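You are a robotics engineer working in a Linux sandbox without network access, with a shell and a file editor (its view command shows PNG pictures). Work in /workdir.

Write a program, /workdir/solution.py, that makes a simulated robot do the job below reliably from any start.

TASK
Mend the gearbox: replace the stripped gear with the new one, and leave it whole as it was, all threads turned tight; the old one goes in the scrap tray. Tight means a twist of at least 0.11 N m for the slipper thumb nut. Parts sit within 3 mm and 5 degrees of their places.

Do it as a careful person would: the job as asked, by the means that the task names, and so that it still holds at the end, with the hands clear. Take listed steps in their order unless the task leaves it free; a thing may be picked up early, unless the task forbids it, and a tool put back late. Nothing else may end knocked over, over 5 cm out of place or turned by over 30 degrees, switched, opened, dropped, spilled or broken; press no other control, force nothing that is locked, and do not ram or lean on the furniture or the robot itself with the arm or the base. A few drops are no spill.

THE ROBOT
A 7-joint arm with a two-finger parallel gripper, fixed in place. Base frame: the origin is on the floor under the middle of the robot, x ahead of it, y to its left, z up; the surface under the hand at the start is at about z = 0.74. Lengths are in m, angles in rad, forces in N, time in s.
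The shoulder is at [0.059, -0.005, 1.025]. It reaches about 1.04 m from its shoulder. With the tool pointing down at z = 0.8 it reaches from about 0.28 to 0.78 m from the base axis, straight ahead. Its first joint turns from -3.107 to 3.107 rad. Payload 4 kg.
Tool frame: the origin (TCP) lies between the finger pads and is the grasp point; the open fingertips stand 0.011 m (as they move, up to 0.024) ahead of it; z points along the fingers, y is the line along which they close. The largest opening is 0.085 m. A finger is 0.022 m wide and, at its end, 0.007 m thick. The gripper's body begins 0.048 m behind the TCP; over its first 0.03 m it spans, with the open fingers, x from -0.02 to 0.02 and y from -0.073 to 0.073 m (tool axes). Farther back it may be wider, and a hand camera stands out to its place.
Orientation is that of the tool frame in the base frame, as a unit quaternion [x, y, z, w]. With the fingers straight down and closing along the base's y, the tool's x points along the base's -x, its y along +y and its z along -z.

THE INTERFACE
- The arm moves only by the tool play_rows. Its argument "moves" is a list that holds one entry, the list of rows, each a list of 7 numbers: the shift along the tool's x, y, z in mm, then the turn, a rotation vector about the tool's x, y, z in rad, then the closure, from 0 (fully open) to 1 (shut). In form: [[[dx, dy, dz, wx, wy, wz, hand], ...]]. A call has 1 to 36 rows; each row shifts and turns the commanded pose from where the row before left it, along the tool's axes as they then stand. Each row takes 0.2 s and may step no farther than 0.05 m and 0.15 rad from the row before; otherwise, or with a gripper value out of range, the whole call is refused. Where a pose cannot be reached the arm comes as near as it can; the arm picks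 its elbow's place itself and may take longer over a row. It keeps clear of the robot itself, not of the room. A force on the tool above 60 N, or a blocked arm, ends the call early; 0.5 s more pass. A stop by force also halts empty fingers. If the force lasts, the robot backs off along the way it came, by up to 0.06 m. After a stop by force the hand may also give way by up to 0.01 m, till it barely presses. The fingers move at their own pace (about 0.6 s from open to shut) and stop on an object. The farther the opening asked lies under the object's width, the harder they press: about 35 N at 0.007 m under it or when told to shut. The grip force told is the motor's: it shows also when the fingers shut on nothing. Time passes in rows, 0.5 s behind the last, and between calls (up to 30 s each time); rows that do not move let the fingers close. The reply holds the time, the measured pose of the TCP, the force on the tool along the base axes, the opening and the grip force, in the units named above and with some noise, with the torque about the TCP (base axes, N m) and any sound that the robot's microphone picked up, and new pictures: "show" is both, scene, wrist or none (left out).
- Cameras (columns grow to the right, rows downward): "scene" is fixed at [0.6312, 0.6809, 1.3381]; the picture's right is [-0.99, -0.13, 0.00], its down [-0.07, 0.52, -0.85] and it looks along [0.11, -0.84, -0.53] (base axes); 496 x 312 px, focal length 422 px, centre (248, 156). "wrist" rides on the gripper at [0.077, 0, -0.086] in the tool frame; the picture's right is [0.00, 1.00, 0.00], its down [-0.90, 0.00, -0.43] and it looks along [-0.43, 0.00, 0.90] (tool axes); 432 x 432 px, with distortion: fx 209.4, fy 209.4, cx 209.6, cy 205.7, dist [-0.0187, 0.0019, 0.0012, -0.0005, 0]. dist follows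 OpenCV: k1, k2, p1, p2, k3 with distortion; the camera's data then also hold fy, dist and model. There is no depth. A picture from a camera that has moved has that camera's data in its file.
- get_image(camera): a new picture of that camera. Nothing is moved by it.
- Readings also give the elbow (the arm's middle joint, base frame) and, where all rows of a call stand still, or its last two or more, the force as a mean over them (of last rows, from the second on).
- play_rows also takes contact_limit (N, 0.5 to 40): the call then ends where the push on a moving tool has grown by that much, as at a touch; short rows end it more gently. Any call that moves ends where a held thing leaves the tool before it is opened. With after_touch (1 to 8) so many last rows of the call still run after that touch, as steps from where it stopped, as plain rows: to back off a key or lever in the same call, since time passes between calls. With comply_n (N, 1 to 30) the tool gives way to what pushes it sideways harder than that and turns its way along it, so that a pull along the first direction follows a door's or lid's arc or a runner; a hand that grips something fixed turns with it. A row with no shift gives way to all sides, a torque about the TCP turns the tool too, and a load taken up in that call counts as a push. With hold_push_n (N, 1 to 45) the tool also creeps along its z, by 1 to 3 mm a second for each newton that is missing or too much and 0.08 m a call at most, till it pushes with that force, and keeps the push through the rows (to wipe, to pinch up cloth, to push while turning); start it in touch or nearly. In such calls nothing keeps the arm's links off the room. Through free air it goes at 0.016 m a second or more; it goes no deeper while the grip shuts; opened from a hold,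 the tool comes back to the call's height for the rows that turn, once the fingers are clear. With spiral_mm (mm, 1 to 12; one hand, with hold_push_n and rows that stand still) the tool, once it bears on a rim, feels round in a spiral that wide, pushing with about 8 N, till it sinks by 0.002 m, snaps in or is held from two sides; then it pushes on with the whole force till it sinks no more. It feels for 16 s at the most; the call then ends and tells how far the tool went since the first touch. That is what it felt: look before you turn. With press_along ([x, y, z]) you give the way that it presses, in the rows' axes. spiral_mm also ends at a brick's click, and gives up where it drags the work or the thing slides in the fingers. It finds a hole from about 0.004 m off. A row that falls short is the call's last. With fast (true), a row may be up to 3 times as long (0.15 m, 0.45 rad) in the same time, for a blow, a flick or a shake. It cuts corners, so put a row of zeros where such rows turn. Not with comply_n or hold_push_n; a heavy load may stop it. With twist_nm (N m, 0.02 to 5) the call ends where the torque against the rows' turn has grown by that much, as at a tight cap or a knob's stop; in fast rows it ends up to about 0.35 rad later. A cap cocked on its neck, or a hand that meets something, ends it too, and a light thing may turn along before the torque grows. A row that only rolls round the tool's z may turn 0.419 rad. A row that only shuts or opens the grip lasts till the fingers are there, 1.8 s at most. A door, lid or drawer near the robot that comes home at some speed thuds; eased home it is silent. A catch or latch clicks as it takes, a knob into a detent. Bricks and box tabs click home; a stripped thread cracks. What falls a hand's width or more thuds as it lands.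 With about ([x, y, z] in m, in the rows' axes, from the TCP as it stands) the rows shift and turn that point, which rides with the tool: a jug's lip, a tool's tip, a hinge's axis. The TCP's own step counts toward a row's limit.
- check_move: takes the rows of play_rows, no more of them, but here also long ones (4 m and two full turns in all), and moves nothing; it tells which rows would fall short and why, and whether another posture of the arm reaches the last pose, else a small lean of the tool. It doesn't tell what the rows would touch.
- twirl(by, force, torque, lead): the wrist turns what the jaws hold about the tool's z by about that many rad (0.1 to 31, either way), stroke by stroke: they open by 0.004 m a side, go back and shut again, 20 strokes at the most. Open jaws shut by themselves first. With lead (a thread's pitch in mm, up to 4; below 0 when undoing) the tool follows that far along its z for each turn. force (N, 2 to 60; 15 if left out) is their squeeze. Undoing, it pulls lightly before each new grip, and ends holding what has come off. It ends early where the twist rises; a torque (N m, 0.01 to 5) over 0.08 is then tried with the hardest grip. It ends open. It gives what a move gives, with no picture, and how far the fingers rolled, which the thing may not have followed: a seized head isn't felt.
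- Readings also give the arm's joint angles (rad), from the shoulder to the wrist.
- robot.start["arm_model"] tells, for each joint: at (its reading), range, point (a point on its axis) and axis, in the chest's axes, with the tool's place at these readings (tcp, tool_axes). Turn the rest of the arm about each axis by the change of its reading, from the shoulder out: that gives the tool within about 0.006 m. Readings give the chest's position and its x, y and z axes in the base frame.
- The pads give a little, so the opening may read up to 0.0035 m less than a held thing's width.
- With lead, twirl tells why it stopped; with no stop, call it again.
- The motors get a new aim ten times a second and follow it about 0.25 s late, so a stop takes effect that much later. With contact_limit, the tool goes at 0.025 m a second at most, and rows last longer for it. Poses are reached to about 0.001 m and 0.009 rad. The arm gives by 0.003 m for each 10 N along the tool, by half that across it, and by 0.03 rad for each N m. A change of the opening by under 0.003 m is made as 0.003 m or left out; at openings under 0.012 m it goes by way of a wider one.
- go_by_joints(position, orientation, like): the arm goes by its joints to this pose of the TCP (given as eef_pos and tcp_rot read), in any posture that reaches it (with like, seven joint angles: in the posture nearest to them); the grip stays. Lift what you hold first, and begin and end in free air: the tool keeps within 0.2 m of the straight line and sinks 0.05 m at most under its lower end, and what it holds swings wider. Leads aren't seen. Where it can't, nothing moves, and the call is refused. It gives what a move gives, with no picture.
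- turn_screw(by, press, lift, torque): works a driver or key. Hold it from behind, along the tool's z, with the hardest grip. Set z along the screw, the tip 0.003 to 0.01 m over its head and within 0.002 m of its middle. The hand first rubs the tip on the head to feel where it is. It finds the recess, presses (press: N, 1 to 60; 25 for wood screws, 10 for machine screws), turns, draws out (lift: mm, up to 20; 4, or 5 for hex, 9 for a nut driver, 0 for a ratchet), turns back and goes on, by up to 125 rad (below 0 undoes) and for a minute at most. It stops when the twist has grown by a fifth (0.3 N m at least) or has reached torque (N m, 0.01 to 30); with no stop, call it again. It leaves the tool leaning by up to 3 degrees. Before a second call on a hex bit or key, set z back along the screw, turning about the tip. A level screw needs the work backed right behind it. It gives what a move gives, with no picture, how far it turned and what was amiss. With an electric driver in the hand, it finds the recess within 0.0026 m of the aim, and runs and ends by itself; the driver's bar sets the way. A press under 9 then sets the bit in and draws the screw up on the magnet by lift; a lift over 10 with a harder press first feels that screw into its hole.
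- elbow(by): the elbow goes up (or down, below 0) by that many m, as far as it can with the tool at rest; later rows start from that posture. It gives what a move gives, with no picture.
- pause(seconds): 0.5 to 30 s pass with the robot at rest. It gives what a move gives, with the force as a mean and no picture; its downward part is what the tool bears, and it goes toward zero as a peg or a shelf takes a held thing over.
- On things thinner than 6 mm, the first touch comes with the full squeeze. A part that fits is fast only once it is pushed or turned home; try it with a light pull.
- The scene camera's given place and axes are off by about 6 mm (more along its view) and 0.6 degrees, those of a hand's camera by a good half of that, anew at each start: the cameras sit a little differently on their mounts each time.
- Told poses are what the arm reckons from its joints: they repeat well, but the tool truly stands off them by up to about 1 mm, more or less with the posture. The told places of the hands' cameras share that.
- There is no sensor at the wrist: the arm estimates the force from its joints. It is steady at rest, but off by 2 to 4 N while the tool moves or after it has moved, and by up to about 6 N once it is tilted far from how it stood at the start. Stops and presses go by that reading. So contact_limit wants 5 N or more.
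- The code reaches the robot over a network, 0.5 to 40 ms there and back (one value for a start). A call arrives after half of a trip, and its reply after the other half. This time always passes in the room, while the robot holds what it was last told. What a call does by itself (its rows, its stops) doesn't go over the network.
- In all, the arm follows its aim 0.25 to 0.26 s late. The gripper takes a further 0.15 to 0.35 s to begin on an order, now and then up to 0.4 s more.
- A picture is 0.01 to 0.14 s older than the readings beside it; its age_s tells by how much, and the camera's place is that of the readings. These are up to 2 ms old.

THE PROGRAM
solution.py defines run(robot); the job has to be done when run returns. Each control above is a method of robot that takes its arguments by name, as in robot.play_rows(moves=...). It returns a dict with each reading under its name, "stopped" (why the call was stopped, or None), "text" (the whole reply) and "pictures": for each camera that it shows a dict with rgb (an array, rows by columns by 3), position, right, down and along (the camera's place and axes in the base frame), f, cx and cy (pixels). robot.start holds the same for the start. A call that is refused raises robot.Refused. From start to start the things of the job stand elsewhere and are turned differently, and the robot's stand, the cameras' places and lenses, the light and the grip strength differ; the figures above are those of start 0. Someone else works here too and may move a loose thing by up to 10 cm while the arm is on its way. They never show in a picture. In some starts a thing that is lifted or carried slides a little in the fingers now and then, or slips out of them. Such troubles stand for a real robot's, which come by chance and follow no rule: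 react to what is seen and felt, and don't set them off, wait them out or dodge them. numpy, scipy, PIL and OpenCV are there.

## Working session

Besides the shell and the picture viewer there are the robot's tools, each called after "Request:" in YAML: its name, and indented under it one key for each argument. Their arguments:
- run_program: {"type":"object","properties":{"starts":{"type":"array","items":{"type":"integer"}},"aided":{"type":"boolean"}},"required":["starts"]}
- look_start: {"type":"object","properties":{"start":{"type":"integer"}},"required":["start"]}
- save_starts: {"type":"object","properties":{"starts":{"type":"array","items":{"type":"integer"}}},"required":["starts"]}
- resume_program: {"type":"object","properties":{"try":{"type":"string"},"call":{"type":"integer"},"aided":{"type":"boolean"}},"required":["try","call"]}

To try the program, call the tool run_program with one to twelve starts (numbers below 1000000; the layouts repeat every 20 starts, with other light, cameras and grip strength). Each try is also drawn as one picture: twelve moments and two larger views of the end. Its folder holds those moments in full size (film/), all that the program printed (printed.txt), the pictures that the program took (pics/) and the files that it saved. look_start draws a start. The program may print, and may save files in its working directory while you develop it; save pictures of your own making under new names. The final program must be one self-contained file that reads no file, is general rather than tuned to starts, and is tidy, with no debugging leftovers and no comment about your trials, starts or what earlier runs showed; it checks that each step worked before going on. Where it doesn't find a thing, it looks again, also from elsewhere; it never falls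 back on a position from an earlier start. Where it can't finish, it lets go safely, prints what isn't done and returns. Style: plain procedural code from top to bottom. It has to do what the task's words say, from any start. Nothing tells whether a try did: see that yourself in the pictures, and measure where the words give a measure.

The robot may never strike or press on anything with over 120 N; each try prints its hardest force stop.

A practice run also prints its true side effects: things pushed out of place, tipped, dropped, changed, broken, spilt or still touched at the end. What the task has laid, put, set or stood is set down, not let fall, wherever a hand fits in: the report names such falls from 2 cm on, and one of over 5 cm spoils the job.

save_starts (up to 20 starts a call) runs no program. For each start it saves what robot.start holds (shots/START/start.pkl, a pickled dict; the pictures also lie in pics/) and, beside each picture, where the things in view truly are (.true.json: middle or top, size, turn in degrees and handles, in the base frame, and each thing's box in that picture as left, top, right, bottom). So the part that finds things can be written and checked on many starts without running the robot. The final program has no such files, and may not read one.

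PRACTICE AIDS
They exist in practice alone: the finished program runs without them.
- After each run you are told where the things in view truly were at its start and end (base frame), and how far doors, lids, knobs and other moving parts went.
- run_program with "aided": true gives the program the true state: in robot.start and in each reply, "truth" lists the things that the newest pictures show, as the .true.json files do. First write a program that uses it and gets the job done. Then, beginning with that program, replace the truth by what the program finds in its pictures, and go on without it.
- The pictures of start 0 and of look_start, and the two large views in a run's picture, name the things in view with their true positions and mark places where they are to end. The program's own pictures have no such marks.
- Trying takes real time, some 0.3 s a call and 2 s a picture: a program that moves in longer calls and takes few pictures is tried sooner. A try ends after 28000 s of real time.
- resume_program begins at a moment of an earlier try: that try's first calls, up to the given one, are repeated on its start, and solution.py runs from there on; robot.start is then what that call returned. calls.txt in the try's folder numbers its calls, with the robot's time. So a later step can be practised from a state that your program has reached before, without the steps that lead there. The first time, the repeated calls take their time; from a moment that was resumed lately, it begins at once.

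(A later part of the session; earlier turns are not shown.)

```bash
cd /workdir && sed -n 520,1167p dev/main.py
```

```text
def camera_over(xy, yaw):
    """Where the TCP stands when the wrist camera is straight above xy."""
    return xy + CAMERA_AHEAD * unit(yaw)


# ---------------------------------------------------------------- finding things

def find_gearbox(robot):
    """The rough place of the gearbox's shaft, confirmed by the nut seen from above."""
    for view in ((0.5, 0.0), (0.55, -0.2), (0.55, 0.2), (0.4, -0.35), (0.4, 0.35)):
        go_by_joints(robot, view, SURVEY, np.pi / 2)
        for camera in ("wrist", "scene"):
            pic = look(robot, camera)
            rough = rough_gearbox(pic)
            if rough is not None:
                move(robot, rough - (0.05, 0), SURVEY)
                move(robot, rough, CARRY + 0.04)
                shaft = nut_top(look(robot), rough, 0.04)
                if shaft is not None:
                    return shaft
                move(robot, rough - (0.05, 0), SURVEY)
    raise Setback("the gearbox wasn't found")


def calibrate(robot, rough):
    """Measures the shaft and the wrist camera's true mount by viewing the nut from all round."""
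    views = [(np.pi / 2, True), (np.pi / 2, False), (0.4, False), (np.pi, False),
             (1.5 * np.pi, False), (1.5 * np.pi, True), (np.pi / 2, True), (np.pi / 2, False)]
    world["shaft"] = rough
    pics = []
    for yaw, plumb in views:
        if plumb:
            move(robot, camera_over(rough, yaw), CARRY, yaw)
        else:
            move(robot, rough, HOVER, yaw)
        pics.append(look(robot))
    for span in (0.02, 0.002):
        tops = [(pic, nut_top(pic, world["shaft"], span)) for pic in pics]
        seen = [(pic, project(pic, at_height(xy, NUT_TOP))) for pic, xy in tops if xy is not None]

        def errors(guess):
            top = at_height(guess[6:], NUT_TOP)
            misses = [(project(pic, top, guess[:6]) - pixel) / 0.2 for pic, pixel in seen]
            return np.r_[np.ravel(misses), guess[:6] / (0.003, 0.003, 0.006, 0.005, 0.005, 0.005)]

        fit = least_squares(errors, np.r_[world["mount"], world["shaft"]], x_scale=0.001,
                            loss="soft_l1")
        world.update(mount=fit.x[:6], shaft=fit.x[6:])
    if len(seen) < 6 or np.median(np.abs(fit.fun)) > 2.5:
        raise Setback("the views of the nut don't agree")
    world["heading"] = np.angle(sum(np.exp(1j * pinion_heading(pic, world["shaft"]))
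                                    for pic, (_, plumb) in zip(pics, views) if plumb))
    world["sides"] = {yaw: pic for pic, (yaw, plumb) in zip(pics, views) if not plumb}


def survey(robot):
    """Finds the gearbox, then feels the top of its cover for the table's true height."""
    shaft = find_gearbox(robot)
    for _ in range(3):
        calibrate(robot, shaft)
        shaft = world["shaft"]
        move(robot, shaft, HOVER)
        set_opening(robot, 0)
        error = touch_down(robot, shaft, COVER_TOP + FINGERTIP)
        move(robot, shaft, HOVER + error)
        set_opening(robot, FULL_OPENING)
        world["table"] += error
        if abs(error) < 0.003:
            world["mount"][:3] += error * np.array([0, 0.43, -0.9])
            # The fingers straddle the gearbox sideways, clear of the pinion.
            world["yaw"] = (world["heading"] - 1.0) % np.pi + 1.0
            world["headings"] = dict.fromkeys(PARTS, world["heading"])
            return
    raise Setback("the gearbox's height stays uncertain")


def gearbox_axes():
    return unit(world["heading"] + np.array([0, np.pi / 2]))


def gearbox_body():
    """The cylinders of BODY as place, radius and top."""
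    return [(world["shaft"] + (x, y) @ gearbox_axes(), radius, top) for x, y, radius, top in BODY]


def off_base(xy):
    """How far outside the gearbox's base plate a place lies."""
    return (np.abs((xy - world["shaft"]) @ gearbox_axes().T) - BASE["extent"]).max(-1)


def on_gearbox(robot, name):
    """Looks whether the part sits on the gearbox."""
    part, shaft = PARTS[name], world["shaft"]
    travel(robot, shaft, HOVER, world["yaw"])
    set_opening(robot, max(part["gape"], 0.05))
    pic = look(robot)
    if name == "cover":
        motor = shaft + PINION["distance"] * unit(world["heading"])
        return share(pic, "purple", motor, 0.011, PINION["top"]) < 0.35
    return share(pic, name, shaft, 0.82 * part["radius"], part["seat"] + part["face"]) > 0.38


def sightings(pic, name):
    """Places where the picture seems to show the thing."""
    if name == "cover":
        return greyed_places(pic)
    if name == "tray":
        return patches(pic, name, TRAY["sides"], TRAY["rim"])
    if name == "nut":  # On its side it is narrower, and striped by highlights.
        return patches(pic, name, (0.015, 0.02), PARTS[name]["face"], gaps=0.003)
    seen = patches(pic, name, [2 * PARTS[name]["radius"]] * 2, PARTS[name]["face"])
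    if name == "plate":  # Its underside, flat or aslant, has the colour of the gearbox's base.
        seen += [xy for xy in patches(pic, "upturned plate", (0.02, 0.045), 0.011, gaps=0.003)
                 if off_base(xy) > 0.01]
    return seen


def sightings_near(pic, name, xy):
    """The sightings near xy, the nearest first."""
    return sorted((seen for seen in sightings(pic, name) if np.linalg.norm(seen - xy) < 0.12),
                  key=lambda seen: np.linalg.norm(seen - xy))


def in_view(pic, xy):
    """Whether the place lies well inside a wrist picture, and ahead of the fingers."""
    column, row = project(pic, at_height(xy, 0)) / len(pic["rgb"])
    return 0.14 < column < 0.86 and 0.1 < row < 0.62


def view_from(robot, place, xy, height, yaw):
    """A picture of xy with the TCP at that place, from higher up where the gearbox is near."""
    crowded = min(np.linalg.norm(p - world["shaft"]) for p in (place, xy)) < CLEARANCE
    travel(robot, place, CARRY if crowded else height, yaw)
    pic = look(robot)
    for other, last in world["places"].items():
        if in_view(pic, last):
            world["places"][other] = next((seen for seen in sightings_near(pic, other, last)
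                                           if np.linalg.norm(seen - world["shaft"]) > 0.08), last)
    return pic


def how_it_lies(robot, name, xy):
    """Views a part from three sides to tell which way up it is; None if it is something else."""
    for _ in range(3):
        pics = [view_from(robot, xy + (0, aside), xy, 0.1, yaw)
                for aside, yaw in ((0.11, np.pi), (-0.11, np.pi), (0, 1.0))]
        pose = resting_pose(pics, name, xy)
        if pose["fit"] < 0.28:
            break
        if np.linalg.norm(pose["xy"] - xy) < 0.7 * PARTS[name]["radius"]:
            return pose
        xy = pose["xy"]
    return None


def inspect_cover(robot, xy):
    """Measures the cover from beyond its nose, where its walls show as sharp lines."""
    heading = world["headings"]["cover"]
    for _ in range(5):
        pic = view_from(robot, xy, xy, 0.11, nearest_yaw(xy, heading + np.pi))
        seen = (sightings_near(pic, "cover", xy) + [xy])[0]
        if np.linalg.norm(seen - xy) > 0.03:
            xy = seen
            continue
        pose, fit = cover_pose(pic, xy)
        as_expected = np.linalg.norm(pose[:2] - xy) < 0.005 and np.cos(pose[2] - heading) > 0.98
        if as_expected and fit > 0.06:
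            return dict(xy=pose[:2], foot=0.0, tilt=0, heading=pose[2])
        found = how_it_lies(robot, "cover", seen)
        if not found or found["tilt"]:
            return found
        xy, heading = found["xy"], found["heading"]
    return None


def inspect(robot, name, xy):
    """Measures a thing from straight above; None if it isn't near xy."""
    if name == "cover":
        return inspect_cover(robot, xy)
    for _ in range(3):
        height = CARRY if name == "tray" else 0.085
        pic = view_from(robot, camera_over(xy, world["yaw"]), xy, height, world["yaw"])
        near = sightings_near(pic, name, xy)
        if not near:
            return None
        last, xy = xy, near[0]
        if np.linalg.norm(xy - last) < 0.008:
            break
    if name == "tray":
        return dict(xy=xy)
    # The apparent size tells whether the new gear is still up on its peg.
    part, heading, fits = PARTS[name], world["headings"][name], []
    for foot in (0.0, PEG_HEIGHT) if name == "new gear" else (0.0,):
        circle = (name, part["radius"], foot + part["face"])
        centre, fit = search_circles(pic, xy, 0.005, [circle])
        centre, _, scatter = fit_circle(pic, centre, *circle)
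        fits.append(dict(xy=centre, foot=foot, tilt=0, heading=heading, fit=fit, scatter=scatter))
    found = max(fits, key=lambda pose: pose["fit"])
    if name not in FALLS:
        return found if found["fit"] > 0.6 else None
    upright = found["fit"] > 0.5 and found["scatter"] < 0.00014
    return found if upright else how_it_lies(robot, name, xy)


def candidates(robot, name):
    """Yields places worth a close look: where the thing last was, then what wider views show."""
    if name in world["places"]:
        yield world["places"][name]
    shifts = ((0, 0), (-0.16, 0), (-0.1, 0.16), (-0.1, -0.16), (-0.28, 0.12), (-0.28, -0.12))
    for height, yaw in ((CARRY + 0.04, world["yaw"]), (HOVER, 1.5 * np.pi)):
        for view in world["shaft"] + shifts:
            travel(robot, view * max(1, 0.36 / np.linalg.norm(view)), height, yaw)
            pics = [look(robot)] if name == "cover" else [look(robot), look(robot, "scene")]
            for xy in [xy for pic in pics for xy in sightings(pic, name)[:2]]:
                if 0.3 < np.linalg.norm(xy) < 0.9:
                    yield xy


def locate(robot, name):
    for xy in candidates(robot, name):
        found = inspect(robot, name, xy)
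        if found:
            world["places"][name] = found["xy"]
            return found
    raise Setback(f"the {name} wasn't found")


def in_tray(robot, name):
    """Looks whether the part lies in the tray."""
    inside = within(locate(robot, "tray")["xy"], TRAY["sides"][1] / 2)
    pic = look(robot)
    seen = coloured(plan(pic, pic["tones"], TRAY["floor"] + PARTS[name]["face"]), name)
    return seen[inside].sum() * CELL ** 2 > 0.5 * np.pi * PARTS[name]["radius"] ** 2


def changes_round_gearbox(robot, heights):
    """For each cell of GRID, how many of the views of it differ from those at the start."""
    changes = []
    for yaw, before in sorted(world["sides"].items()):
        travel(robot, world["shaft"], HOVER, yaw)
        pic = look(robot)
        change = np.subtract(*(plan(p, p["tones"], heights) for p in (pic, before)))
        eye, visible = pic["position"], (world["shaft"] - GRID) @ unit(yaw) > -0.01
        rays = at_height(GRID, heights) - eye
        for place, radius, top in gearbox_body()[:2]:  # These bore the cover then.
            passing = eye[:2] + rays[..., :2] * (world["table"] + top - eye[2]) / rays[..., 2:]
            visible &= np.linalg.norm(passing - place, axis=-1) > radius + 0.007
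        changes.append(np.where(visible, np.linalg.norm(change[..., :2], axis=-1) > 0.2, np.nan))
    return np.nansum(changes, axis=0) / np.maximum(np.isfinite(changes).sum(0), 1)


def on_base(robot, name):
    """The place and height of a part that lies on or against the gearbox's base, or two Nones."""
    radius, floor = PARTS[name]["radius"], BASE["top"] * (off_base(GRID) < 0)
    for place, size, top in gearbox_body()[:1:-1]:
        floor[within(place, size)] = top
    changed = changes_round_gearbox(robot, floor[..., None] + 0.006)
    world["dbg"] = changed, changed
    mask = cv2.morphologyEx(np.uint8(changed > 0.5), cv2.MORPH_OPEN, disc(0.002))
    for middle in blobs(mask, (1.5 * radius, 2 * radius)):
        near = within(middle, 1.7 * radius)
        xy = np.average(GRID[near], axis=0, weights=changed[near])
        world["dbg2"] = changed[within(xy, radius)].mean()
        if off_base(xy) < radius + 0.002 and changed[within(xy, radius)].mean() > 0.5:
            return xy, np.median(floor[within(xy, CELL)])
    return None, None


def room_on_mat(robot, name):
    """For each cell of GRID, how far a new picture shows the mat round it free for the part."""
    pic = look(robot)
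    bare = coloured(plan(pic, pic["tones"], 0), "mat").astype(np.uint8)
    bare = cv2.morphologyEx(bare, cv2.MORPH_CLOSE, disc(0.003))
    if name in world["places"]:
        bare[within(world["places"][name], PARTS[name]["radius"] + 0.003)] = 1
    for other, xy in world["places"].items():
        if other != name and other in PARTS:
            bare[within(xy, PARTS[other]["radius"] + 0.015)] = 0
    return cv2.distanceTransform(bare, cv2.DIST_L2, 5) * CELL


def free_spot(robot, name):
    """Bare mat between the robot and the gearbox, with room for the part and the fingers."""
    shaft = world["shaft"]
    allowed = within(0, np.linalg.norm(shaft) - 0.09) & ~within(0, 0.36)
    allowed &= ~within(shaft, CLEARANCE + 0.01)
    for view in (shaft, 0.7 * shaft, 0.7 * shaft + (0, 0.15), 0.7 * shaft - (0, 0.15)):
        travel(robot, view, carrying_height())
        spots = GRID[allowed & (room_on_mat(robot, name) > PARTS[name]["radius"] + 0.03)]
        if len(spots):
            return spots[np.argmin(np.linalg.norm(spots - shaft, axis=1))]
    raise Setback("there is no free spot on the mat")


def free_lane(robot, name, xy):
    """A spot near xy, and a yaw at which the hand can lie almost flat over bare mat there."""
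    for width, aside in product((0.07, 0.048), (0.1, -0.1, 0.25, -0.25)):
        travel(robot, np.array([0.42, aside]), CARRY + 0.1, np.pi)
        room, side = room_on_mat(robot, name), np.sign(aside)
        lane = np.min([np.roll(room, -int(side * along / CELL), axis=1)
                       for along in np.arange(-0.1, 4.4 * width, 0.02)], axis=0)
        allowed = within((0, -0.3 * side), 0.68) & ~within(0, 0.36) & (GRID[..., 0] > 0.3)
        spots = GRID[allowed & (lane > width)]
        if len(spots):
            return spots[np.argmin(np.linalg.norm(spots - xy, axis=1))], np.pi - side * np.pi / 2
    raise Setback("there is no room to right it")


def roomiest_yaw(name, xy, height, wanted, turns=ROUND, room=None):
    """The wanted yaw, turned as little as keeps the hand clear and the fingertips over bare mat."""
    shaft, toward = world["shaft"], unit(world["heading"])
    things = [(shaft, 0.015, COVER_TOP), (shaft, 0.03, 0.085),
              (shaft + 0.028 * toward, 0.016, 0.085), (shaft - 0.028 * toward, 0.025, 0.07)]
    for other, place in world["places"].items():
        if other == "tray":
            things.append((place, 0.06, TRAY["rim"]))
        elif other != name:
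            things.append((place, PARTS[other]["radius"], max(PARTS[other]["face"], 0.012)))
    # The hand as upright cylinders: tool x, tool y, radius, and lower end relative to the TCP.
    finger = PARTS[name]["gape"] / 2 + 0.004
    hand = [(x, side * y, radius, low) for side in (1, -1) for x, y, radius, low in (
        (0, finger, 0.012, -FINGERTIP), (0, 0.04, 0.02, 0.015), (0, 0.05, 0.03, 0.048),
        (0.04, 0, 0.03, 0.07), (CAMERA_AHEAD, 0.025, 0.025, 0.07))]

    def merit(yaw):
        blocked = sum(abs(np.sin(yaw - other)) < 0.6 for other in world["blocked"])
        gaps = [np.linalg.norm(xy - x * unit(yaw) + y * unit(yaw + np.pi / 2) - place) - r - radius
                for x, y, r, low in hand for place, radius, top in things
                if top + 0.005 > height + low]
        value = min(gaps + [0.008]) + 0.001 * np.cos(yaw - wanted) - 0.01 * blocked
        if room is not None:
            tips = np.array([xy + x * unit(yaw) + y * unit(yaw + np.pi / 2)
                             for x in (-0.01, 0, 0.01) for y in (finger, -finger)])
            value += 2 * np.minimum(at_places(room, tips), 0.006).mean()
        return value

    yaws = nearest_yaw(xy, wanted + turns)
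    return max(yaws[np.cos(yaws - wanted - turns) > 0.999], key=merit)


# ---------------------------------------------------------------- handling the parts

def reach_down(robot, name, xy, height, slack=0.003):
    """Lowers the open fingers round a part."""
    set_opening(robot, PARTS[name]["gape"])
    if lower(robot, xy, height) > slack:
        world["blocked"].append(arm["yaw"])
        raise Setback("the fingers can't get round it")


def grip(robot, name, xy, foot=0.0, heading=0.0, width=None):
    """Shuts on a part, and notes how it sits along and about the tool's axes."""
    set_opening(robot, PARTS[name]["shut"])
    arm.update(held=name, width=width or PARTS[name]["width"], reach=tcp_height() - foot,
               ahead=(xy - tcp_place()) @ unit(arm["yaw"]), turn=heading - arm["yaw"])
    if not holding():
        release(robot, PARTS[name]["gape"])
        raise Setback("the fingers didn't get hold of it")


def twirl(robot, sense, **options):
    """Turns the nut some two turns; gives the angle turned and the reply's text."""
    reply = note(robot.twirl(by=13 * sense, lead=1000 * NUT_PITCH * sense, force=30, **options))
    arm.update(position=None, held=None,
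               closure=float(np.clip(1 - reply["opening"] / FULL_OPENING, 0, 1)))
    if reply["opening"] < PARTS["nut"]["width"] - 0.004:
        raise Setback("it isn't between the fingers")
    return abs(reply["fingers rolled"]), reply["text"]


def reach_for_nut(robot, raised):
    """Centres the open fingers on the nut, which stands that much above its seat."""
    nut = PARTS["nut"]
    travel(robot, world["shaft"], HOVER, world["yaw"])
    reach_down(robot, "nut", world["shaft"], nut["seat"] + nut["reach"] + raised)


def undo_nut(robot):
    turned = 0
    for _ in range(6):
        reach_for_nut(robot, min(turned * NUT_PITCH / (2 * np.pi), NUT_TRAVEL))
        angle, text = twirl(robot, -1)
        turned += angle
        if "come off" in text:
            arm.update(held="nut", width=PARTS["nut"]["width"], reach=PARTS["nut"]["reach"],
                       ahead=0.0, turn=world["heading"] - arm["yaw"], closure=1.0)
            return check_hold()
    raise Setback("it doesn't come off its thread")


def tighten_nut(robot):
    """Runs the nut down until a fresh grip meets the full torque almost at once."""
    turned = 0
    for _ in range(8):
        angle, text = twirl(robot, 1, torque=NUT_TORQUE)
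        turned += angle
        raised = NUT_TRAVEL - turned * NUT_PITCH / (2 * np.pi)
        if "rose to the torque" in text and angle < 1.5 and raised < 0.0015:
            return
        reach_for_nut(robot, max(raised, 0))
    raise Setback("it doesn't come tight")


def take_off(robot, name):
    part, shaft = PARTS[name], world["shaft"]
    if name == "nut":
        undo_nut(robot)
    else:
        reach_down(robot, name, shaft, part["seat"] + part["reach"])
        grip(robot, name, shaft, part["seat"], world["heading"])
    move(robot, shaft, carrying_height(), step=0.008)


def approach(robot, name, xy, height, wanted, turns):
    """Brings the open fingers down round a part that lies on the mat."""
    crowded = np.linalg.norm(xy - world["shaft"]) < CLEARANCE
    room = room_on_mat(robot, name) if height < FINGERTIP + 0.008 else None
    travel(robot, xy, HOVER if crowded else height + max(0.04, PARTS[name]["face"]),
           roomiest_yaw(name, xy, height, wanted, turns, room))
    reach_down(robot, name, xy, height, slack=0.007)


def pad_height(pitch):
    """The TCP's height at which the pads' lowest corners just clear the mat."""
    return FINGERTIP * np.cos(pitch) + FINGER_WIDTH / 2 * abs(np.sin(pitch))


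def tip_over(robot, name, xy, tilt, yaw):
    """Grips a part with the hand leaning one way and sets it down with it flat the other way."""
    shape, tip = FALLS[name]["shape"], FALLS[name]["tip"]
    pitch, swing = FLAT_PITCH - tip, PARTS[name]["face"] + 0.045
    before, after = (rims(shape, angle)[0, :, 2].mean() for angle in (tilt, tilt - tip))
    offset = np.array([-0.008, pad_height(pitch) - before])
    place = xy + offset[0] * unit(yaw)
    move(robot, tcp_place(), swing, step=0.01)
    move(robot, place, swing, yaw, pitch)
    reach_down(robot, name, place, pad_height(pitch))
    grip(robot, name, xy, width=2 * shape[0][1])
    move(robot, place, swing, step=0.008)
    offset = offset @ unit(np.array([0, np.pi / 2]) - tip)
    place = xy + offset[0] * unit(yaw)
    move(robot, place, swing, pitch=FLAT_PITCH)
    lower(robot, place, max(after + offset[1], pad_height(FLAT_PITCH)) + 0.001)
    release(robot, PARTS[name]["gape"])
    move(robot, place, swing, step=0.01)


def stand_up(robot, name, xy, tilt, heading):
    """Carries a fallen part as it lies to a free lane, and tips it back onto its foot there."""
    spot, yaw = free_lane(robot, name, xy)
    turns = ROUND if tilt > 2.2 else np.array([0, np.pi])
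    approach(robot, name, xy, FINGERTIP, heading + np.pi, turns)
    grip(robot, name, xy, 0.0, heading, 2 * FALLS[name]["shape"][0][1])
    across = yaw if tilt == np.pi else nearest_yaw(spot, yaw + np.pi - arm["turn"])
    set_down(robot, name, spot, 0, PARTS[name]["gape"], across)
    world["upside down"] = False
    while tilt > 1.2:
        tip_over(robot, name, spot, tilt, yaw)
        tilt -= FALLS[name]["tip"]


def room_beside(robot, name, found):
    """The sides from which the fingers could pass a part on the mat, and the room on each."""
    sides = found["heading"] + np.array([np.pi / 2, -np.pi / 2]) if found["tilt"] else ROUND
    return sides, at_places(room_on_mat(robot, name), found["xy"] + 0.035 * unit(sides))


def pull_clear(robot, name, found):
    """Takes a part that lies against something with the pads' edges, and parks it in the open."""
    sides, room = room_beside(robot, name, found)
    away = sides[np.argmax(room)]
    turns = ROUND[np.abs(np.cos(ROUND)) > 0.85]
    approach(robot, name, found["xy"] + 0.007 * unit(away), FINGERTIP, away, turns)
    length = FALLS[name]["shape"][0][3]
    grip(robot, name, found["xy"], 0.0, found["heading"], length if found["tilt"] else None)
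    world["blocked"].clear()
    park(robot, name)


def take_from_wall(robot, name, xy, floor, away, gap):
    """Parks a part that lies that gap from a wall, taking it with the hand leaning away."""
    turn = 0.3 * (world["attempt"] // 2 % 3) * (-1) ** world["attempt"]
    yaw = nearest_yaw(xy, np.arctan2(away[1], away[0]) + turn)
    height, outside = floor + pad_height(SIDE_PITCH), xy + 0.035 * unit(yaw)
    travel(robot, outside, HOVER, yaw)
    move(robot, outside, HOVER, pitch=SIDE_PITCH)
    try:
        reach_down(robot, name, outside, height + 0.04)
        reach_down(robot, name, xy + np.clip(0.0185 - gap, 0.003, 0.012) * unit(yaw), height, 0.004)
        set_opening(robot, PARTS[name]["shut"])
        grip(robot, name, xy, floor, width=max(arm["reply"]["opening"], 0.012))
    finally:
        move(robot, outside, max(tcp_height(), height + 0.04), step=0.006)
    world["blocked"].clear()
    park(robot, name)


def clear_base(robot, name):
    """Parks the part if it has landed on the gearbox's base."""
    xy, floor = on_base(robot, name)
    if xy is not None:
        walls = [(xy - place, np.linalg.norm(xy - place) - radius)
                 for place, radius, top in gearbox_body() if top > floor]
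        away = sum(offset * np.exp(-gap / 0.008) for offset, gap in walls)
        take_from_wall(robot, name, xy, floor, away, min(gap for _, gap in walls))


def clear_tray(robot, name):
    """Parks the part if it has landed in the tray."""
    middle, radius = locate(robot, "tray")["xy"], PARTS[name]["radius"]
    pic, level = look(robot), TRAY["floor"] + 0.006
    mask = coloured(plan(pic, pic["tones"], level), "upturned plate" if name == "plate" else name)
    mask = cv2.morphologyEx(np.uint8(mask), cv2.MORPH_OPEN, disc(0.002))
    for xy in blobs(cv2.morphologyEx(mask, cv2.MORPH_CLOSE, disc(0.003)), (radius, 1.8 * radius)):
        if share(pic, "tray", xy, radius + 0.005, level) > 0.6:
            return take_from_wall(robot, name, xy, TRAY["floor"], middle - xy, radius)


def pick_up(robot, name):
    found = locate(robot, name)
    if name in ("nut", "spring"):  # These can roll up to other things; two grips then take turns.
        doubtful = found["fit"] < 0.8 and not world["blocked"]
        if doubtful and room_beside(robot, name, found)[1].min() < 0.01:
            world["blocked"].append(found["heading"])
        if len(world["blocked"]) % 2:
            pull_clear(robot, name, found)
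            found = locate(robot, name)
    if found["tilt"] or world["upside down"]:
        stand_up(robot, name, found["xy"], found["tilt"] or np.pi, found["heading"])
        found = locate(robot, name)
        if found["tilt"]:
            raise Setback("it has fallen over again")
    turns = ROUND
    if name == "cover":  # The wrist must be able to bring it to the gearbox's heading.
        yaws = world["yaw"] + turns
        turns = turns[np.cos(nearest_yaw(world["shaft"], yaws) - yaws) > 0.9999]
    approach(robot, name, found["xy"], found["foot"] + PARTS[name]["reach"],
             world["yaw"] + found["heading"] - world["heading"], turns)
    grip(robot, name, found["xy"], found["foot"], found["heading"])


def set_down(robot, name, xy, floor, opening, yaw=None):
    height = floor + arm["reach"]
    travel(robot, xy, height + 0.02, yaw or roomiest_yaw(name, xy, height, world["yaw"]))
    if touch_down(robot, xy, height) > 0.01:
        world["blocked"].append(arm["yaw"])
        raise Setback("something is in the way")
    release(robot, opening)
    world["places"][name], world["headings"][name] = xy, arm["yaw"] + arm["turn"]
    move(robot, xy, height + 0.04, step=0.01)


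def park(robot, name):
    set_down(robot, name, free_spot(robot, name), 0, PARTS[name]["gape"])


def scrap(robot, name):
    set_down(robot, name, locate(robot, "tray")["xy"], TRAY["floor"], PARTS[name]["width"] + 0.007)
    if not in_tray(robot, name):
        raise Setback("it isn't in the tray")


def put_on(robot, name):
    part = PARTS[name]
    yaw = world["yaw"]
    if name == "cover":
        yaw = nearest_yaw(world["shaft"], world["heading"] - arm["turn"])
    aim = world["shaft"] - arm["ahead"] * unit(yaw)
    travel(robot, aim, NUT_TOP + arm["reach"] + 0.006, yaw)
    home = part["seat"] + arm["reach"] + {"nut": NUT_TRAVEL, "cover": 0.0015}.get(name, 0)
    touch_down(robot, aim + 0.5 * (aim - tcp_place()), home)
    if name == "nut":
        bear_down(robot, TOUCH_FORCE, 2)
    if tcp_height() > home + 0.0015:
        bear_down(robot, 8, 1, spiral_mm=4)
    if name == "nut" and tcp_height() < home - 0.004:
        world["upside down"] = True
        raise Setback("it slides over the thread, so it is upside down")
    if not -0.006 < tcp_height() - home < 0.0015:
        raise Setback("it doesn't go down to its seat")
    if name == "nut":
        tighten_nut(robot)
    elif name == "cover" and "snap" not in bear_down(robot, COVER_PUSH, 3):
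        raise Setback("it doesn't snap on")
    release(robot, part["gape"])
    world["places"].pop(name, None)
    if not on_gearbox(robot, name):
        raise Setback("it isn't on the gearbox")


def handle(robot, name, step):
    """Takes the part from wherever it is and does the step with it, again after a setback."""
    world.update({"blocked": [], "upside down": False})
    for attempt in range(TRIES):
        world["attempt"] = attempt
        try:
            if arm["held"]:
                park(robot, name)
            if on_gearbox(robot, name):
                take_off(robot, name)
            elif step is scrap and in_tray(robot, name):
                return
            else:
                if attempt > 0 and name in ("nut", "spring", "plate"):
                    clear_base(robot, name)
                if attempt > 1 and name in ("nut", "plate"):
                    clear_tray(robot, name)
                pick_up(robot, name)
            step(robot, name)
            return
        except (Setback, robot.Refused) as setback:
            print(f"{name}: {setback}")
    raise Setback(f"no success with the {name} in {TRIES} tries")


def withdraw(robot):
    """Sets down what is still held and takes the hand away."""
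    try:
        if arm["held"]:
            park(robot, arm["held"])
        travel(robot, 0.45 * tcp_place() / np.linalg.norm(tcp_place()), CARRY + 0.04)
    except (Setback, robot.Refused) as setback:
        print(f"The hand isn't clear: {setback}")


def run(robot):
    joints = np.array(robot.start["arm_model"]["point"])
    shoulder, elbow, wrist = joints[1], joints[3], joints[5]
    arm.update(reply=robot.start, closure=0.0, held=None, position=None, yaw=np.pi / 2,
               shoulder=np.array([*joints[0, :2], shoulder[2]]) + robot.start["chest position"],
               length=np.linalg.norm(elbow - shoulder) + np.linalg.norm(wrist - elbow),
               hand=np.linalg.norm(robot.start["arm_model"]["tcp"] - wrist))
    world.update(table=0.74, mount=np.zeros(6), mat={}, places={})
    steps = [(name, park) for name in ("cover", "nut", "spring", "plate")]
    steps += [("old gear", scrap)]
    steps += [(name, put_on) for name in ("new gear", "plate", "spring", "nut", "cover")]
    try:
        survey(robot)
        locate(robot, "tray")
        while steps:
            handle(robot, *steps[0])
            steps.pop(0)
        print("The gearbox is mended.")
    except (Setback, robot.Refused) as setback:
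        print(f"Stopped: {setback}. Not done: "
              + ", ".join(f"{step.__name__.replace('_', ' ')} the {name}" for name, step in steps))
    withdraw(robot)
```

```bash
cd /workdir && ls runs | tail -8; cat dev/wrap.py; cat dev/y3.py; ls runs/047_start288; head -c 9000 runs/047_start288/log.txt
```

```text
047_start270
047_start271
047_start272
047_start288
047_start308
047_start328
047_start348
w18


# ======== development wrapper ========
import copy as _copy, sys as _sys, pickle as _pk, inspect as _ins, traceback as _tb
np.set_printoptions(suppress=True, precision=2, linewidth=200)
_KEYS=('time_s','eef_pos','tcp_rot','contact_force','ft_torque','opening','grasp_force','joint angles','elbow','chest','joints allow','mean force')
_DROP={}
_D={'drops':0,'n':0,'calls':0,'truth':{}}
_NAMES={'gear cover':'cover','slipper thumb nut':'nut','slipper spring':'spring','slipper plate':'plate','stripped gear':'old gear','new gear':'new gear','scrap tray':'tray'}
def _stack():
    return [f.function for f in _ins.stack(0)[2:] if f.function in globals() and f.function not in ('run','_run','play','note','look','handle')][::-1]
def _log(*a): print(*a,file=_D['f'])
class _Spy:
    def __init__(s,r): s.r=r; s.start=r.start; s.Refused=r.Refused
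    def __getattr__(s,k):
        def call(**kw):
            st=_stack(); drop=False
            if k=='play_rows' and len(kw)==1 and arm['held'] in _DROP and st[-1]=='move' and _D['drops']<_DROP.get('max',4) and 'stand_up' not in st:
                rows=kw['moves'][0]; w=[np.hypot(x[0],x[1])>1 for x in rows]
                if _D['rng'].random()<_DROP[arm['held']]*(sum(w)+_DROP.get('vertical',.15)*len(rows)):
                    j=int(_D['rng'].integers(max(len(rows)-3,1))); rows=[list(x) for x in rows[:j+4]]
                    for x in rows[j:]: x[6]=1-(arm['reply']['opening']+.012)/.085
                    kw=dict(moves=[rows+[[0]*6+[rows[-1][6]]]*3]); drop=True; _D['drops']+=1
            r=getattr(s.r,k)(**kw); _D['calls']+=1
            if drop:
                r['stopped']='the held thing left the tool'; t=s.r.get_image(camera='scene')['truth']; _D['calls']+=1
                t=[(np.round((np.array(x['centre'])-np.r_[world['shaft'],.74])*1e3).tolist(),x['tilt']) for x in t if 'centre' in x and _NAMES.get(x['name'])==arm['held']]
                print('DROP',_D['calls'],arm['held'],st[0],np.round((np.array(r['eef_pos'])-np.r_[world['shaft'],.74])*1e3),t); _log('   DROP',t)
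            if k=='get_image':
                cam=kw['camera']; tag='-'.join(st[-2:])+'_'+str(_D.get('part','')).replace(' ','')
                _pk.dump({'pic':r['pictures'][cam],'camera':cam,'truth':r.get('truth'),'reply':{k:v for k,v in arm['reply'].items() if k!='pictures'},'world':_copy.deepcopy({k:v for k,v in world.items() if k not in('sides','dbg','dbg2')}),'held':arm['held']},open('%03d_%s.pkl'%(_D['n'],tag),'wb'))
                ch=[]
                for t in r.get('truth') or []:
                    if 'centre' in t and t['name'] in _NAMES:
                        v=(t['centre'],t['yaw'],t['tilt']); n=_NAMES[t['name']]
                        if _D['truth'].get(n)!=v: ch.append('%s %s %s %s'%(n,*v))
                        _D['truth'][n]=v
                _log('#%d pic %03d %s %s'%(_D['calls'],_D['n'],cam,tag),ch or ''); _D['n']+=1
            else:
                extra=[l[:110] for l in r['text'].split('\n') if not l.startswith(_KEYS)]
                extra=['touch' if 'as much as was asked' in l else l for l in extra]
                o={a:b for a,b in kw.items() if a not in('moves','position','orientation','like')}
                if extra or o or k!='play_rows' or st[-1]=='set_opening':
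                    _log('#%d'%_D['calls'],k,'>'.join(st),o or '','t',r['time_s'],'p',r['eef_pos'],'F',r['contact_force'],'Tz',r['ft_torque'][2],'o',r['opening'],'g',r['grasp_force'],extra or '')
            return r
        return call
def _trace(name):
    f=globals()[name]
    def g(*a,**k):
        if name=='handle': _D['part']=a[1]; _log('==',a[1],a[2].__name__)
        try: out=f(*a,**k)
        except Setback as e:
            if not hasattr(e,'seen'): e.seen=1; _log('   !! #%d'%_D['calls'],name,e,arm['reply']['eef_pos'],arm['reply']['opening'],arm['reply']['grasp_force'],arm['reply']['stopped'],[l for l in arm['reply']['text'].split('\n') if 'heard' in l])
            raise
        if name=='survey': _log('   survey',{k:np.round(np.array(world[k])*1000,2) for k in('table','mount','shaft')},np.degrees(world['heading']))
        elif name=='grip': _log('   ahead %.2f turn %.1f'%(arm['ahead']*1e3,np.degrees(arm['turn'])))
        elif name in('inspect','resting_pose','how_it_lies'):
            if name!='how_it_lies': _log('   ',name,a[1],out and {k:np.round(np.array(v)*(57.3 if k in('heading','tilt') else 1000),1).tolist() for k,v in out.items()})
        elif name=='on_base': _log('    on_base',out[0] is not None and (np.round((out[0]-world['shaft'])*1e3,1),out[1]))
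        elif name=='free_lane': _log('   lane',out)
        elif out is not None: _log('   ',name,np.round(np.array(out)*1000,1) if not isinstance(out,(bool,np.bool_)) else out)
        return out
    g.__name__=name; globals()[name]=g
for _n in ('on_base','take_from_wall','clear_tray','clear_base','pull_clear','how_it_lies','resting_pose','free_lane','lower','stand_up','tip_over','handle','survey','grip','inspect','touch_down','on_gearbox','free_spot','roomiest_yaw','check_hold','put_on','pick_up','take_off','scrap','park'): _trace(_n)
_run=run
def run(robot):
    _D['rng']=np.random.default_rng(int(sum(p['rgb'].sum() for p in list(robot.start['pictures'].values())[:1]))+_DROP.get('seed',0))
    _D['f']=open('log.txt','w',buffering=1)
    try: _run(_Spy(robot))
    except Exception: _log(_tb.format_exc()); print(_tb.format_exc()[-700:])

# targeted drops over the base plate
def _tr(robot,name):
    for cam in ('scene','wrist'):
        t=[x for x in robot.r.get_image(camera=cam)['truth'] if 'centre' in x and _NAMES.get(x['name'])==name]; _D['calls']+=1
        if t: return np.round((np.array(t[0]['centre'])-np.r_[world['shaft'],.74])*1e3).astype(int).tolist(),t[0]['tilt']
def _drop(robot,name):
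    g=_D['rng']; a=np.pi+g.uniform(-1.3,1.3); r=g.uniform(.015,.075); s=g.choice([-1,1]); sh=world['shaft']
    h=carrying_height(); travel(robot,sh+(r+s*.03)*unit(a),h,world['yaw'])
    d=Rotation.from_quat(arm['reply']['tcp_rot']).inv().apply([*(-s*g.uniform(5,20)*unit(a)),0]); c=arm['closure']; o=1-(arm['reply']['opening']+.012)/.085
    n=max(int(30/np.linalg.norm(d))-1,0)
    note(robot.r.play_rows(moves=[[[*map(float,d),0,0,0,c]]*n+[[*map(float,d),0,0,0,o]]*3+[[0]*6+[o]]*4])); _D['calls']+=1
    arm.update(held=None,closure=o,position=None); robot.r.pause(seconds=3); _D['calls']+=1
def _nothing(robot,name):
    if _D.pop('todo',0):
        _drop(robot,name); _D['land']=_tr(robot,name); _D['at']=(_D['calls'],_D['n']); _log('   DROP',name,_D['land'])
        raise Setback('DROP %d %s'%(_D['n'],_D['land'] and (*_D['land'][0],_D['land'][1])))
    park(robot,name)
def _run(robot):
    joints = np.array(robot.start["arm_model"]["point"])
    shoulder, elbow, wrist = joints[1], joints[3], joints[5]
    arm.update(reply=robot.start, closure=0.0, held=None, position=None, yaw=np.pi / 2,
               shoulder=np.array([*joints[0, :2], shoulder[2]]) + robot.start["chest position"],
               length=np.linalg.norm(elbow - shoulder) + np.linalg.norm(wrist - elbow),
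               hand=np.linalg.norm(robot.start["arm_model"]["tcp"] - wrist))
    world.update(table=0.74, mount=np.zeros(6), mat={}, places={})
    globals()['TRIES']=5
    survey(robot); locate(robot,'tray'); handle(robot,'cover',park)
    _pk.dump(world['sides'],open('sides.pk','wb'))
    bad=set()
    for name in _SEQ:
        if name in bad: continue
        _D['todo']=1
        try: handle(robot,name,_nothing)
        except Setback as e:
            print('FAIL',name,_tr(robot,name)); bad.add(name)
            if arm['held']: park(robot,name)
            if name=='plate' or arm['held']: break
        if _D['calls']>750: break
_SEQ=('nut','spring','plate','plate','plate')
000_survey-find_gearbox_.pkl
001_survey-find_gearbox_.pkl
002_survey-calibrate_.pkl
003_survey-calibrate_.pkl
004_survey-calibrate_.pkl
005_survey-calibrate_.pkl
006_survey-calibrate_.pkl
007_survey-calibrate_.pkl
008_survey-calibrate_.pkl
009_survey-calibrate_.pkl
010_locate-candidates_.pkl
011_locate-candidates_.pkl
012_inspect-view_from_.pkl
013_on_gearbox_cover.pkl
014_free_spot-room_on_mat_cover.pkl
015_on_gearbox_nut.pkl
016_on_gearbox_nut.pkl
017_on_base-changes_round_gearbox_nut.pkl
018_on_base-changes_round_gearbox_nut.pkl
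019_on_base-changes_round_gearbox_nut.pkl
020_on_base-changes_round_gearbox_nut.pkl
021_locate-candidates_nut.pkl
022_locate-candidates_nut.pkl
023_inspect-view_from_nut.pkl
024_approach-room_on_mat_nut.pkl
025_on_gearbox_nut.pkl
026_on_base-changes_round_gearbox_nut.pkl
027_on_base-changes_round_gearbox_nut.pkl
028_on_base-changes_round_gearbox_nut.pkl
029_on_base-changes_round_gearbox_nut.pkl
030_inspect-view_from_nut.pkl
031_clear_tray_nut.pkl
032_inspect-view_from_nut.pkl
033_room_beside-room_on_mat_nut.pkl
034_approach-room_on_mat_nut.pkl
035_free_spot-room_on_mat_nut.pkl
036_inspect-view_from_nut.pkl
037_approach-room_on_mat_nut.pkl
038_on_gearbox_nut.pkl
039_on_base-changes_round_gearbox_nut.pkl
040_on_base-changes_round_gearbox_nut.pkl
041_on_base-changes_round_gearbox_nut.pkl
042_on_base-changes_round_gearbox_nut.pkl
043_inspect-view_from_nut.pkl
044_clear_tray_nut.pkl
045_inspect-view_from_nut.pkl
046_approach-room_on_mat_nut.pkl
047_free_spot-room_on_mat_nut.pkl
048_on_gearbox_spring.pkl
049_on_gearbox_spring.pkl
050_on_base-changes_round_gearbox_spring.pkl
051_on_base-changes_round_gearbox_spring.pkl
052_on_base-changes_round_gearbox_spring.pkl
053_on_base-changes_round_gearbox_spring.pkl
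054_on_gearbox_spring.pkl
055_on_base-changes_round_gearbox_spring.pkl
056_on_base-changes_round_gearbox_spring.pkl
057_on_base-changes_round_gearbox_spring.pkl
058_on_base-changes_round_gearbox_spring.pkl
059_on_gearbox_spring.pkl
060_on_base-changes_round_gearbox_spring.pkl
061_on_base-changes_round_gearbox_spring.pkl
062_on_base-changes_round_gearbox_spring.pkl
063_on_base-changes_round_gearbox_spring.pkl
064_on_gearbox_spring.pkl
065_on_base-changes_round_gearbox_spring.pkl
066_on_base-changes_round_gearbox_spring.pkl
067_on_base-changes_round_gearbox_spring.pkl
068_on_base-changes_round_gearbox_spring.pkl
069_on_gearbox_plate.pkl
070_on_gearbox_plate.pkl
071_on_base-changes_round_gearbox_plate.pkl
072_on_base-changes_round_gearbox_plate.pkl
073_on_base-changes_round_gearbox_plate.pkl
074_on_base-changes_round_gearbox_plate.pkl
075_on_gearbox_plate.pkl
076_on_base-changes_round_gearbox_plate.pkl
077_on_base-changes_round_gearbox_plate.pkl
078_on_base-changes_round_gearbox_plate.pkl
079_on_base-changes_round_gearbox_plate.pkl
080_on_gearbox_plate.pkl
081_on_base-changes_round_gearbox_plate.pkl
082_on_base-changes_round_gearbox_plate.pkl
083_on_base-changes_round_gearbox_plate.pkl
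084_on_base-changes_round_gearbox_plate.pkl
085_on_gearbox_plate.pkl
086_on_base-changes_round_gearbox_plate.pkl
087_on_base-changes_round_gearbox_plate.pkl
088_on_base-changes_round_gearbox_plate.pkl
089_on_base-changes_round_gearbox_plate.pkl
090_inspect-view_from_plate.pkl
091_inspect-view_from_plate.pkl
092_clear_tray_plate.pkl
093_locate-candidates_plate.pkl
094_locate-candidates_plate.pkl
095_inspect-view_from_plate.pkl
096_inspect-view_from_plate.pkl
097_how_it_lies-view_from_plate.pkl
098_how_it_lies-view_from_plate.pkl
099_how_it_lies-view_from_plate.pkl
100_inspect-view_from_plate.pkl
101_locate-candidates_plate.pkl
102_locate-candidates_plate.pkl
103_inspect-view_from_plate.pkl
104_inspect-view_from_plate.pkl
105_locate-candidates_plate.pkl
106_locate-candidates_plate.pkl
107_locate-candidates_plate.pkl
108_locate-candidates_plate.pkl
109_inspect-view_from_plate.pkl
110_inspect-view_from_plate.pkl
111_locate-candidates_plate.pkl
112_locate-candidates_plate.pkl
113_inspect-view_from_plate.pkl
114_locate-candidates_plate.pkl
115_locate-candidates_plate.pkl
116_inspect-view_from_plate.pkl
117_inspect-view_from_plate.pkl
118_locate-candidates_plate.pkl
119_locate-candidates_plate.pkl
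120_inspect-view_from_plate.pkl
121_locate-candidates_plate.pkl
122_locate-candidates_plate.pkl
123_inspect-view_from_plate.pkl
124_locate-candidates_plate.pkl
125_locate-candidates_plate.pkl
126_locate-candidates_plate.pkl
127_locate-candidates_plate.pkl
128_inspect-view_from_plate.pkl
129_locate-candidates_plate.pkl
130_locate-candidates_plate.pkl
131_inspect-view_from_plate.pkl
132_locate-candidates_plate.pkl
133_locate-candidates_plate.pkl
134_inspect-view_from_plate.pkl
calls.txt
film
film.png
log.txt
pics
printed.txt
sides.pk
solution.py
#1 go_by_joints survey>find_gearbox>go_by_joints  t 3.3 p [0.5003, 0.0001, 1.1001] F [0.4, -1.8, 1.4] Tz 0.01 o 0.0852 g 0.1 
#2 pic 000 wrist survey-find_gearbox_ ['new gear [0.725, 0.205, 0.761] -90.0 0', 'plate [0.74, 0.05, 0.823] -90.0 0', 'nut [0.74, 0.05, 0.847] -90.0 0', 'cover [0.74, 0.042, 0.828] -90.0 0', 'old gear [0.74, 0.05, 0.815] -90.0 0', 'tray [0.635, 0.083, 0.754] -84.0 0']
#5 pic 001 wrist survey-find_gearbox_ 
#7 pic 002 wrist survey-calibrate_ 
#9 pic 003 wrist survey-calibrate_ ['spring [0.74, 0.05, 0.835] -90.0 0']
#11 pic 004 wrist survey-calibrate_ 
#13 pic 005 wrist survey-calibrate_ 
#15 pic 006 wrist survey-calibrate_ 
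#17 pic 007 wrist survey-calibrate_ 
#19 pic 008 wrist survey-calibrate_ 
#21 pic 009 wrist survey-calibrate_ 
#23 play_rows survey>set_opening  t 36.9 p [0.7394, 0.0495, 0.8903] F [1.8, -1.0, 0.6] Tz -0.03 o 0.0 g 24.3 
#24 play_rows survey>touch_down>move {'contact_limit': 6} t 39.2 p [0.7392, 0.0495, 0.8795] F [0.8, -0.6, 2.3] Tz -0.08 o 0.0 g 19.5 ['touch']
    touch_down -0.0
#26 play_rows survey>set_opening  t 41.7 p [0.7395, 0.0495, 0.8895] F [0.3, -0.1, 0.5] Tz -0.09 o 0.0852 g 0.1 
   survey {'table': np.float64(740.0), 'mount': array([-1.14,  0.83, -0.85, -1.07, -0.69, -1.35]), 'shaft': array([739.62,  49.62])} -90.43307747348821
#28 pic 010 wrist locate-candidates_ 
#29 pic 011 scene locate-candidates_ 
#33 pic 012 wrist inspect-view_from_ 
    inspect tray {'xy': [635.6, 81.3]}
== cover park
#37 play_rows on_gearbox>set_opening  t 53.4 p [0.7389, 0.049, 0.8902] F [0.1, -0.6, 1.4] Tz -0.04 o 0.0624 g 0.1 
#38 pic 013 wrist on_gearbox_cover 
    on_gearbox True
#39 play_rows take_off>reach_down>set_opening  t 54.2 p [0.7389, 0.049, 0.8902] F [0.0, -0.4, 1.5] Tz -0.05 o 0.0624 g 0.3 
#40 play_rows take_off>reach_down>lower>move {'contact_limit': 8} t 56.7 p [0.7399, 0.0498, 0.8611] F [1.3, -1.0, 1.4] Tz -0.05 o 0.0624 g 0.0 
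    lower 0.1
#41 play_rows take_off>grip>set_opening  t 58.7 p [0.74, 0.0498, 0.8612] F [1.3, -0.8, 1.4] Tz -0.06 o 0.0268 g 28.3 
   ahead -0.19 turn -180.0
#42 play_rows take_off>move  t 61.2 p [0.7396, 0.0495, 0.9219] F [1.8, 0.3, -0.4] Tz 0.02 o 0.0268 g 29.0 ['heard: pop']
#44 pic 014 wrist free_spot-room_on_mat_cover ['cover [0.74, 0.042, 0.889] -90.0 0']
    free_spot [579.5 -50.5]
    roomiest_yaw 1563.2
#48 play_rows park>set_down>touch_down>move {'contact_limit': 6} t 71.7 p [0.5801, -0.0502, 0.8002] F [0.4, -0.4, 0.9] Tz 0.13 o 0.0268 g 28.3 ['touch']
    touch_down 0.0
#49 play_rows park>set_down>release>set_opening  t 72.8 p [0.5801, -0.0501, 0.8002] F [0.6, -0.5, 0.6] Tz 0.12 o 0.0619 g 0.1 
== nut _nothing
#54 play_rows on_gearbox>set_opening  t 80.2 p [0.7399, 0.0496, 0.8896] F [0.9, -1.0, 0.7] Tz 0.01 o 0.0499 g 0.0 
#55 pic 015 wrist on_gearbox_nut ['cover [0.58, -0.058, 0.767] -90.0 0']
    on_gearbox True
#57 play_rows take_off>undo_nut>reach_for_nut>reach_down>set_opening  t 82.4 p [0.7399, 0.0496, 0.8896] F [1.0, -1.0, 0.8] Tz 0.01 o 0.0329 g 0.2 
#58 play_rows take_off>undo_nut>reach_for_nut>reach_down>lower>move {'contact_limit': 8} t 84.5 p [0.7402, 0.0496, 0.8669] F [1.3, -0.6, 1.1] Tz 0.09 o 0.0329 g 0.1 
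    lower -0.6
#59 twirl take_off>undo_nut>twirl {'by': -13, 'lead': -0.8, 'force': 30} t 145.5 p [0.7397, 0.0504, 0.8694] F [1.2, -0.8, 0.5] Tz 0.02 o 0.0307 g 0.0 ['fingers rolled: -13.003', 'strokes: 5']
#61 go_by_joints take_off>undo_nut>reach_for_nut>travel>regain_pose>go_by_joints  t 156.9 p [0.7395, 0.0499, 0.89] F [1.6, 0.1, 0.7] Tz 0.08 o 0.0307 g 0.0 
#63 play_rows take_off>undo_nut>reach_for_nut>reach_down>set_opening  t 159.2 p [0.7396, 0.0499, 0.8901] F [1.7, 0.4, 0.7] Tz 0.08 o 0.034 g 0.1 
#64 play_rows take_off>undo_nut>reach_for_nut>reach_down>lower>move {'contact_limit': 8} t 161.3 p [0.7395, 0.0492, 0.8687] F [1.5, 1.1, 0.8] Tz 0.02 o 0.034 g 0.1 
    lower -0.5
#65 twirl take_off>undo_nut>twirl {'by': -13, 'lead': -0.8, 'force': 30} t 221.9 p [0.7401, 0.0497, 0.8703] F [0.9, -0.4, 0.0] Tz 0.13 o 0.0304 g 0.1 ['fingers rolled: -13.003', 'strokes: 5']
#67 go_by_joints take_off>undo_nut>reach_for_nut>travel>regain_pose>go_by_joints  t 233.4 p [0.7405, 0.0494, 0.8901] F [0.9, -0.2, 0.1] Tz -0.02 o 0.0304 g 0.0 
#69 play_rows take_off>undo_nut>reach_for_nut>reach_down>set_opening  t 235.8 p [0.7393, 0.05, 0.8903] F [1.3, -0.6, 0.4] Tz 0.0 o 0.0336 g 0.1 
#70 play_rows take_off>undo_nut>reach_for_nut>reach_down>lower>move {'contact_limit': 8} t 237.7 p [0.7394, 0.0499, 0.8706] F [0.8, -0.2, 1.1] Tz 0.12 o 0.0336 g 0.1 
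    lower -0.2
#71 twirl take_off>undo_nut>twirl {'by': -13, 'lead': -0.8, 'force': 30} t 295.8 p [0.7396, 0.05, 0.8783] F [1.2, -0.3, -1.3] Tz 0.03 o 0.0192 g 29.8 ['fingers rolled: -13.003', 'strokes: 5', 'stopped: it has come off its thread and is still held']
#73 go_by_joints take_off>move>regain_pose>go_by_joints  t 307.1 p [0.7392, 0.0503, 0.8898] F [1.4, -1.2, -0.1] Tz -0.06 o 0.0192 g 30.3 
   DROP nut ([-65, -39, 5], 180)
#82 go_by_joints on_gearbox>travel>regain_pose>go_by_joints  t 319.7 p [0.7198, 0.0225, 0.89] F [0.9, -1.0, -1.1] Tz 0.02 o 0.0316 g 0.1 
#86 play_rows on_gearbox>set_opening  t 324.1 p [0.7393, 0.0499, 0.8901] F [0.3, -0.9, -0.5] Tz 0.19 o 0.0504 g 0.1 
#87 pic 016 wrist on_gearbox_nut ['nut [0.675, 0.011, 0.745] -24.0 180']
    on_gearbox False
#89 pic 017 wrist on_base-changes_round_gearbox_nut 
#91 pic 018 wrist on_base-changes_round_gearbox_nut 
#93 pic 019 wrist on_base-changes_round_gearbox_nut 
#95 pic 020 wrist on_base-changes_round_gearbox_nut 
    on_base False
#97 pic 021 wrist locate-candidates_nut 
#98 pic 022 scene locate-candidates_nut 
#102 pic 023 wrist inspect-view_from_nut 
    inspect nut {'xy': [674.2, 10.8], 'foot': 0.0, 'tilt': 0.0, 'heading': -90.4, 'fit': 954.9000244140625, 'scatter': 0.1}
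#103 pic 024 wrist approach-room_on_mat_nut 
    roomiest_yaw 2872.2
#107 play_rows pick_up>approach>reach_down>set_opening  t 356.6 p [0.6748, 0.0104, 0.89] F [0.8, 0.0, 0.2] Tz -0.05 o 0.0336 g 0.0 
#108 play_rows pick_up>approach>reach_down>lower>move {'contact_limit': 8} t 362.8 p [0.6753, 0.0104, 0.791] F [-0.5, -0.2, 1.8] Tz -0.01 o 0.0336 g 0.0 ['touch']
#109 play_rows pick_up>approach>reach_down>lower>move {'contact_limit': 8} t 364.0 p [0.6755, 0.0107, 0.791] F [-0.9, 0.4, 2.3] Tz 0.01 o 0.0336 g 0.1 ['touch']
    lower 25.5
   !! #109 pick_up the fingers can't get round it [0.6755, 0.0107, 0.791] 0.0336 0.1 stopped in row 4: the force on the tool changed by as much as was asked; the commanded pose now lies on the row's line, as far along as the tool got []
#113 play_rows on_gearbox>set_opening  t 371.4 p [0.7396, 0.0498, 0.8892] F [1.8, -0.8, -0.1] Tz 0.02 o 0.0504 g 0.1 
#114 pic 025 wrist on_gearbox_nut 
    on_gearbox False
#116 pic 026 wrist on_base-changes_round_gearbox_nut 
#118 pic 027 wrist on_base-changes_round_gearbox_nut 
#120 pic 028 wrist on_base-changes_round_gearbox_nut 
#122 pic 029 wrist on_base-changes_round_gearbox_nut 
    on_base False
#126 pic 030 wrist inspect-view_from_nut 
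    inspect tray {'xy': [635.7, 81.0]}
#127 pic 031 wrist clear_tray_nut 
#131 pic 032 wrist inspect-view_from_nut 
    inspect nut {'xy': [674.1, 10.6], 'foot': 0.0, 'tilt': 0.0, 'heading': -90.4, 'fit': 954.0999755859375, 'scatter': 0.1}
#132 pic 033 wrist room_beside-room_on_mat_nut 
#133 pic 034 wrist approach-room_on_mat_nut 
    roomiest_yaw 1047.2
#137 play_rows pick_up>pull_clear>approach>reach_down>set_opening  t 404.9 p [0.6719, 0.0031, 0.8897] F [1.2, -0.5, -0.4] Tz 0.15 o 0.0336 g 0.2 
#138 play_rows pick_up>pull_clear>approach>reach_down>lower>move {'contact_limit': 8} t 412.2 p [0.6729, 0.0025, 0.7687] F [-1.1, -1.3, 7.1] Tz 0.09 o 0.034 g 0.4 
    lower 4.7
#139 play_rows pick_up>pull_clear>grip>set_opening  t 413.6 p [0.6741, 0.0023, 0.7698] F [0.6, -2.1, 7.2] Tz -0.05 o 0.0196 g 29.6 
   ahead 7.16 turn -150.4
#141 go_by_joints pick_up>pull_clear>park>free_spot>travel>regain_pose>go_by_joints  t 419.2 p [0.6732, 0.0021, 0.8866] F [1.0, -0.1, -0.1] Tz -0.04 o 0.0196 g 29.4 
#145 pic 035 wrist free_spot-room_on_mat_nut ['nut [0.744, 0.057, 0.867] -23.0 180']
    free_spot [617.  207.5]
    roomiest_yaw 1563.2
#149 play_rows pick_up>pull_clear>park>set_down>touch_down>move {'contact_limit': 6} t 434.0 p [0.6171, 0.2076, 0.7697] F [-0.2, -0.6, 1.2] Tz 0.12 o 0.0196 g 29.6 ['touch']
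    touch_down -0.1
#150 play_rows pick_up>pull_clear>park>set_down>release>set_opening  t 435.1 p [0.6171, 0.2076, 0.7697] F [0.2, -0.2, 0.6] Tz 0.12 o 0.0329 g 0.2 
#155 pic 036 wrist inspect-view_from_nut 
    inspect nut {'xy': [617.2, 215.7], 'foot': 0.0, 'tilt': 0.0, 'heading': -60.9, 'fit': 988.4000244140625, 'scatter': 0.1}
#156 pic 037 wrist approach-room_on_mat_nut 
    roomiest_yaw 2079.3
#160 play_rows pick_up>approach>reach_down>set_opening  t 448.3 p [0.6169, 0.2159, 0.805] F [0.8, -0.6, -0.3] Tz 0.04 o 0.0329 g 0.0 
#161 play_rows pick_up>approach>reach_down>lower>move {'contact_limit': 8} t 451.4 p [0.6169, 0.2157, 0.7649] F [0.8, -0.1, 1.0] Tz 0.06 o 0.
```

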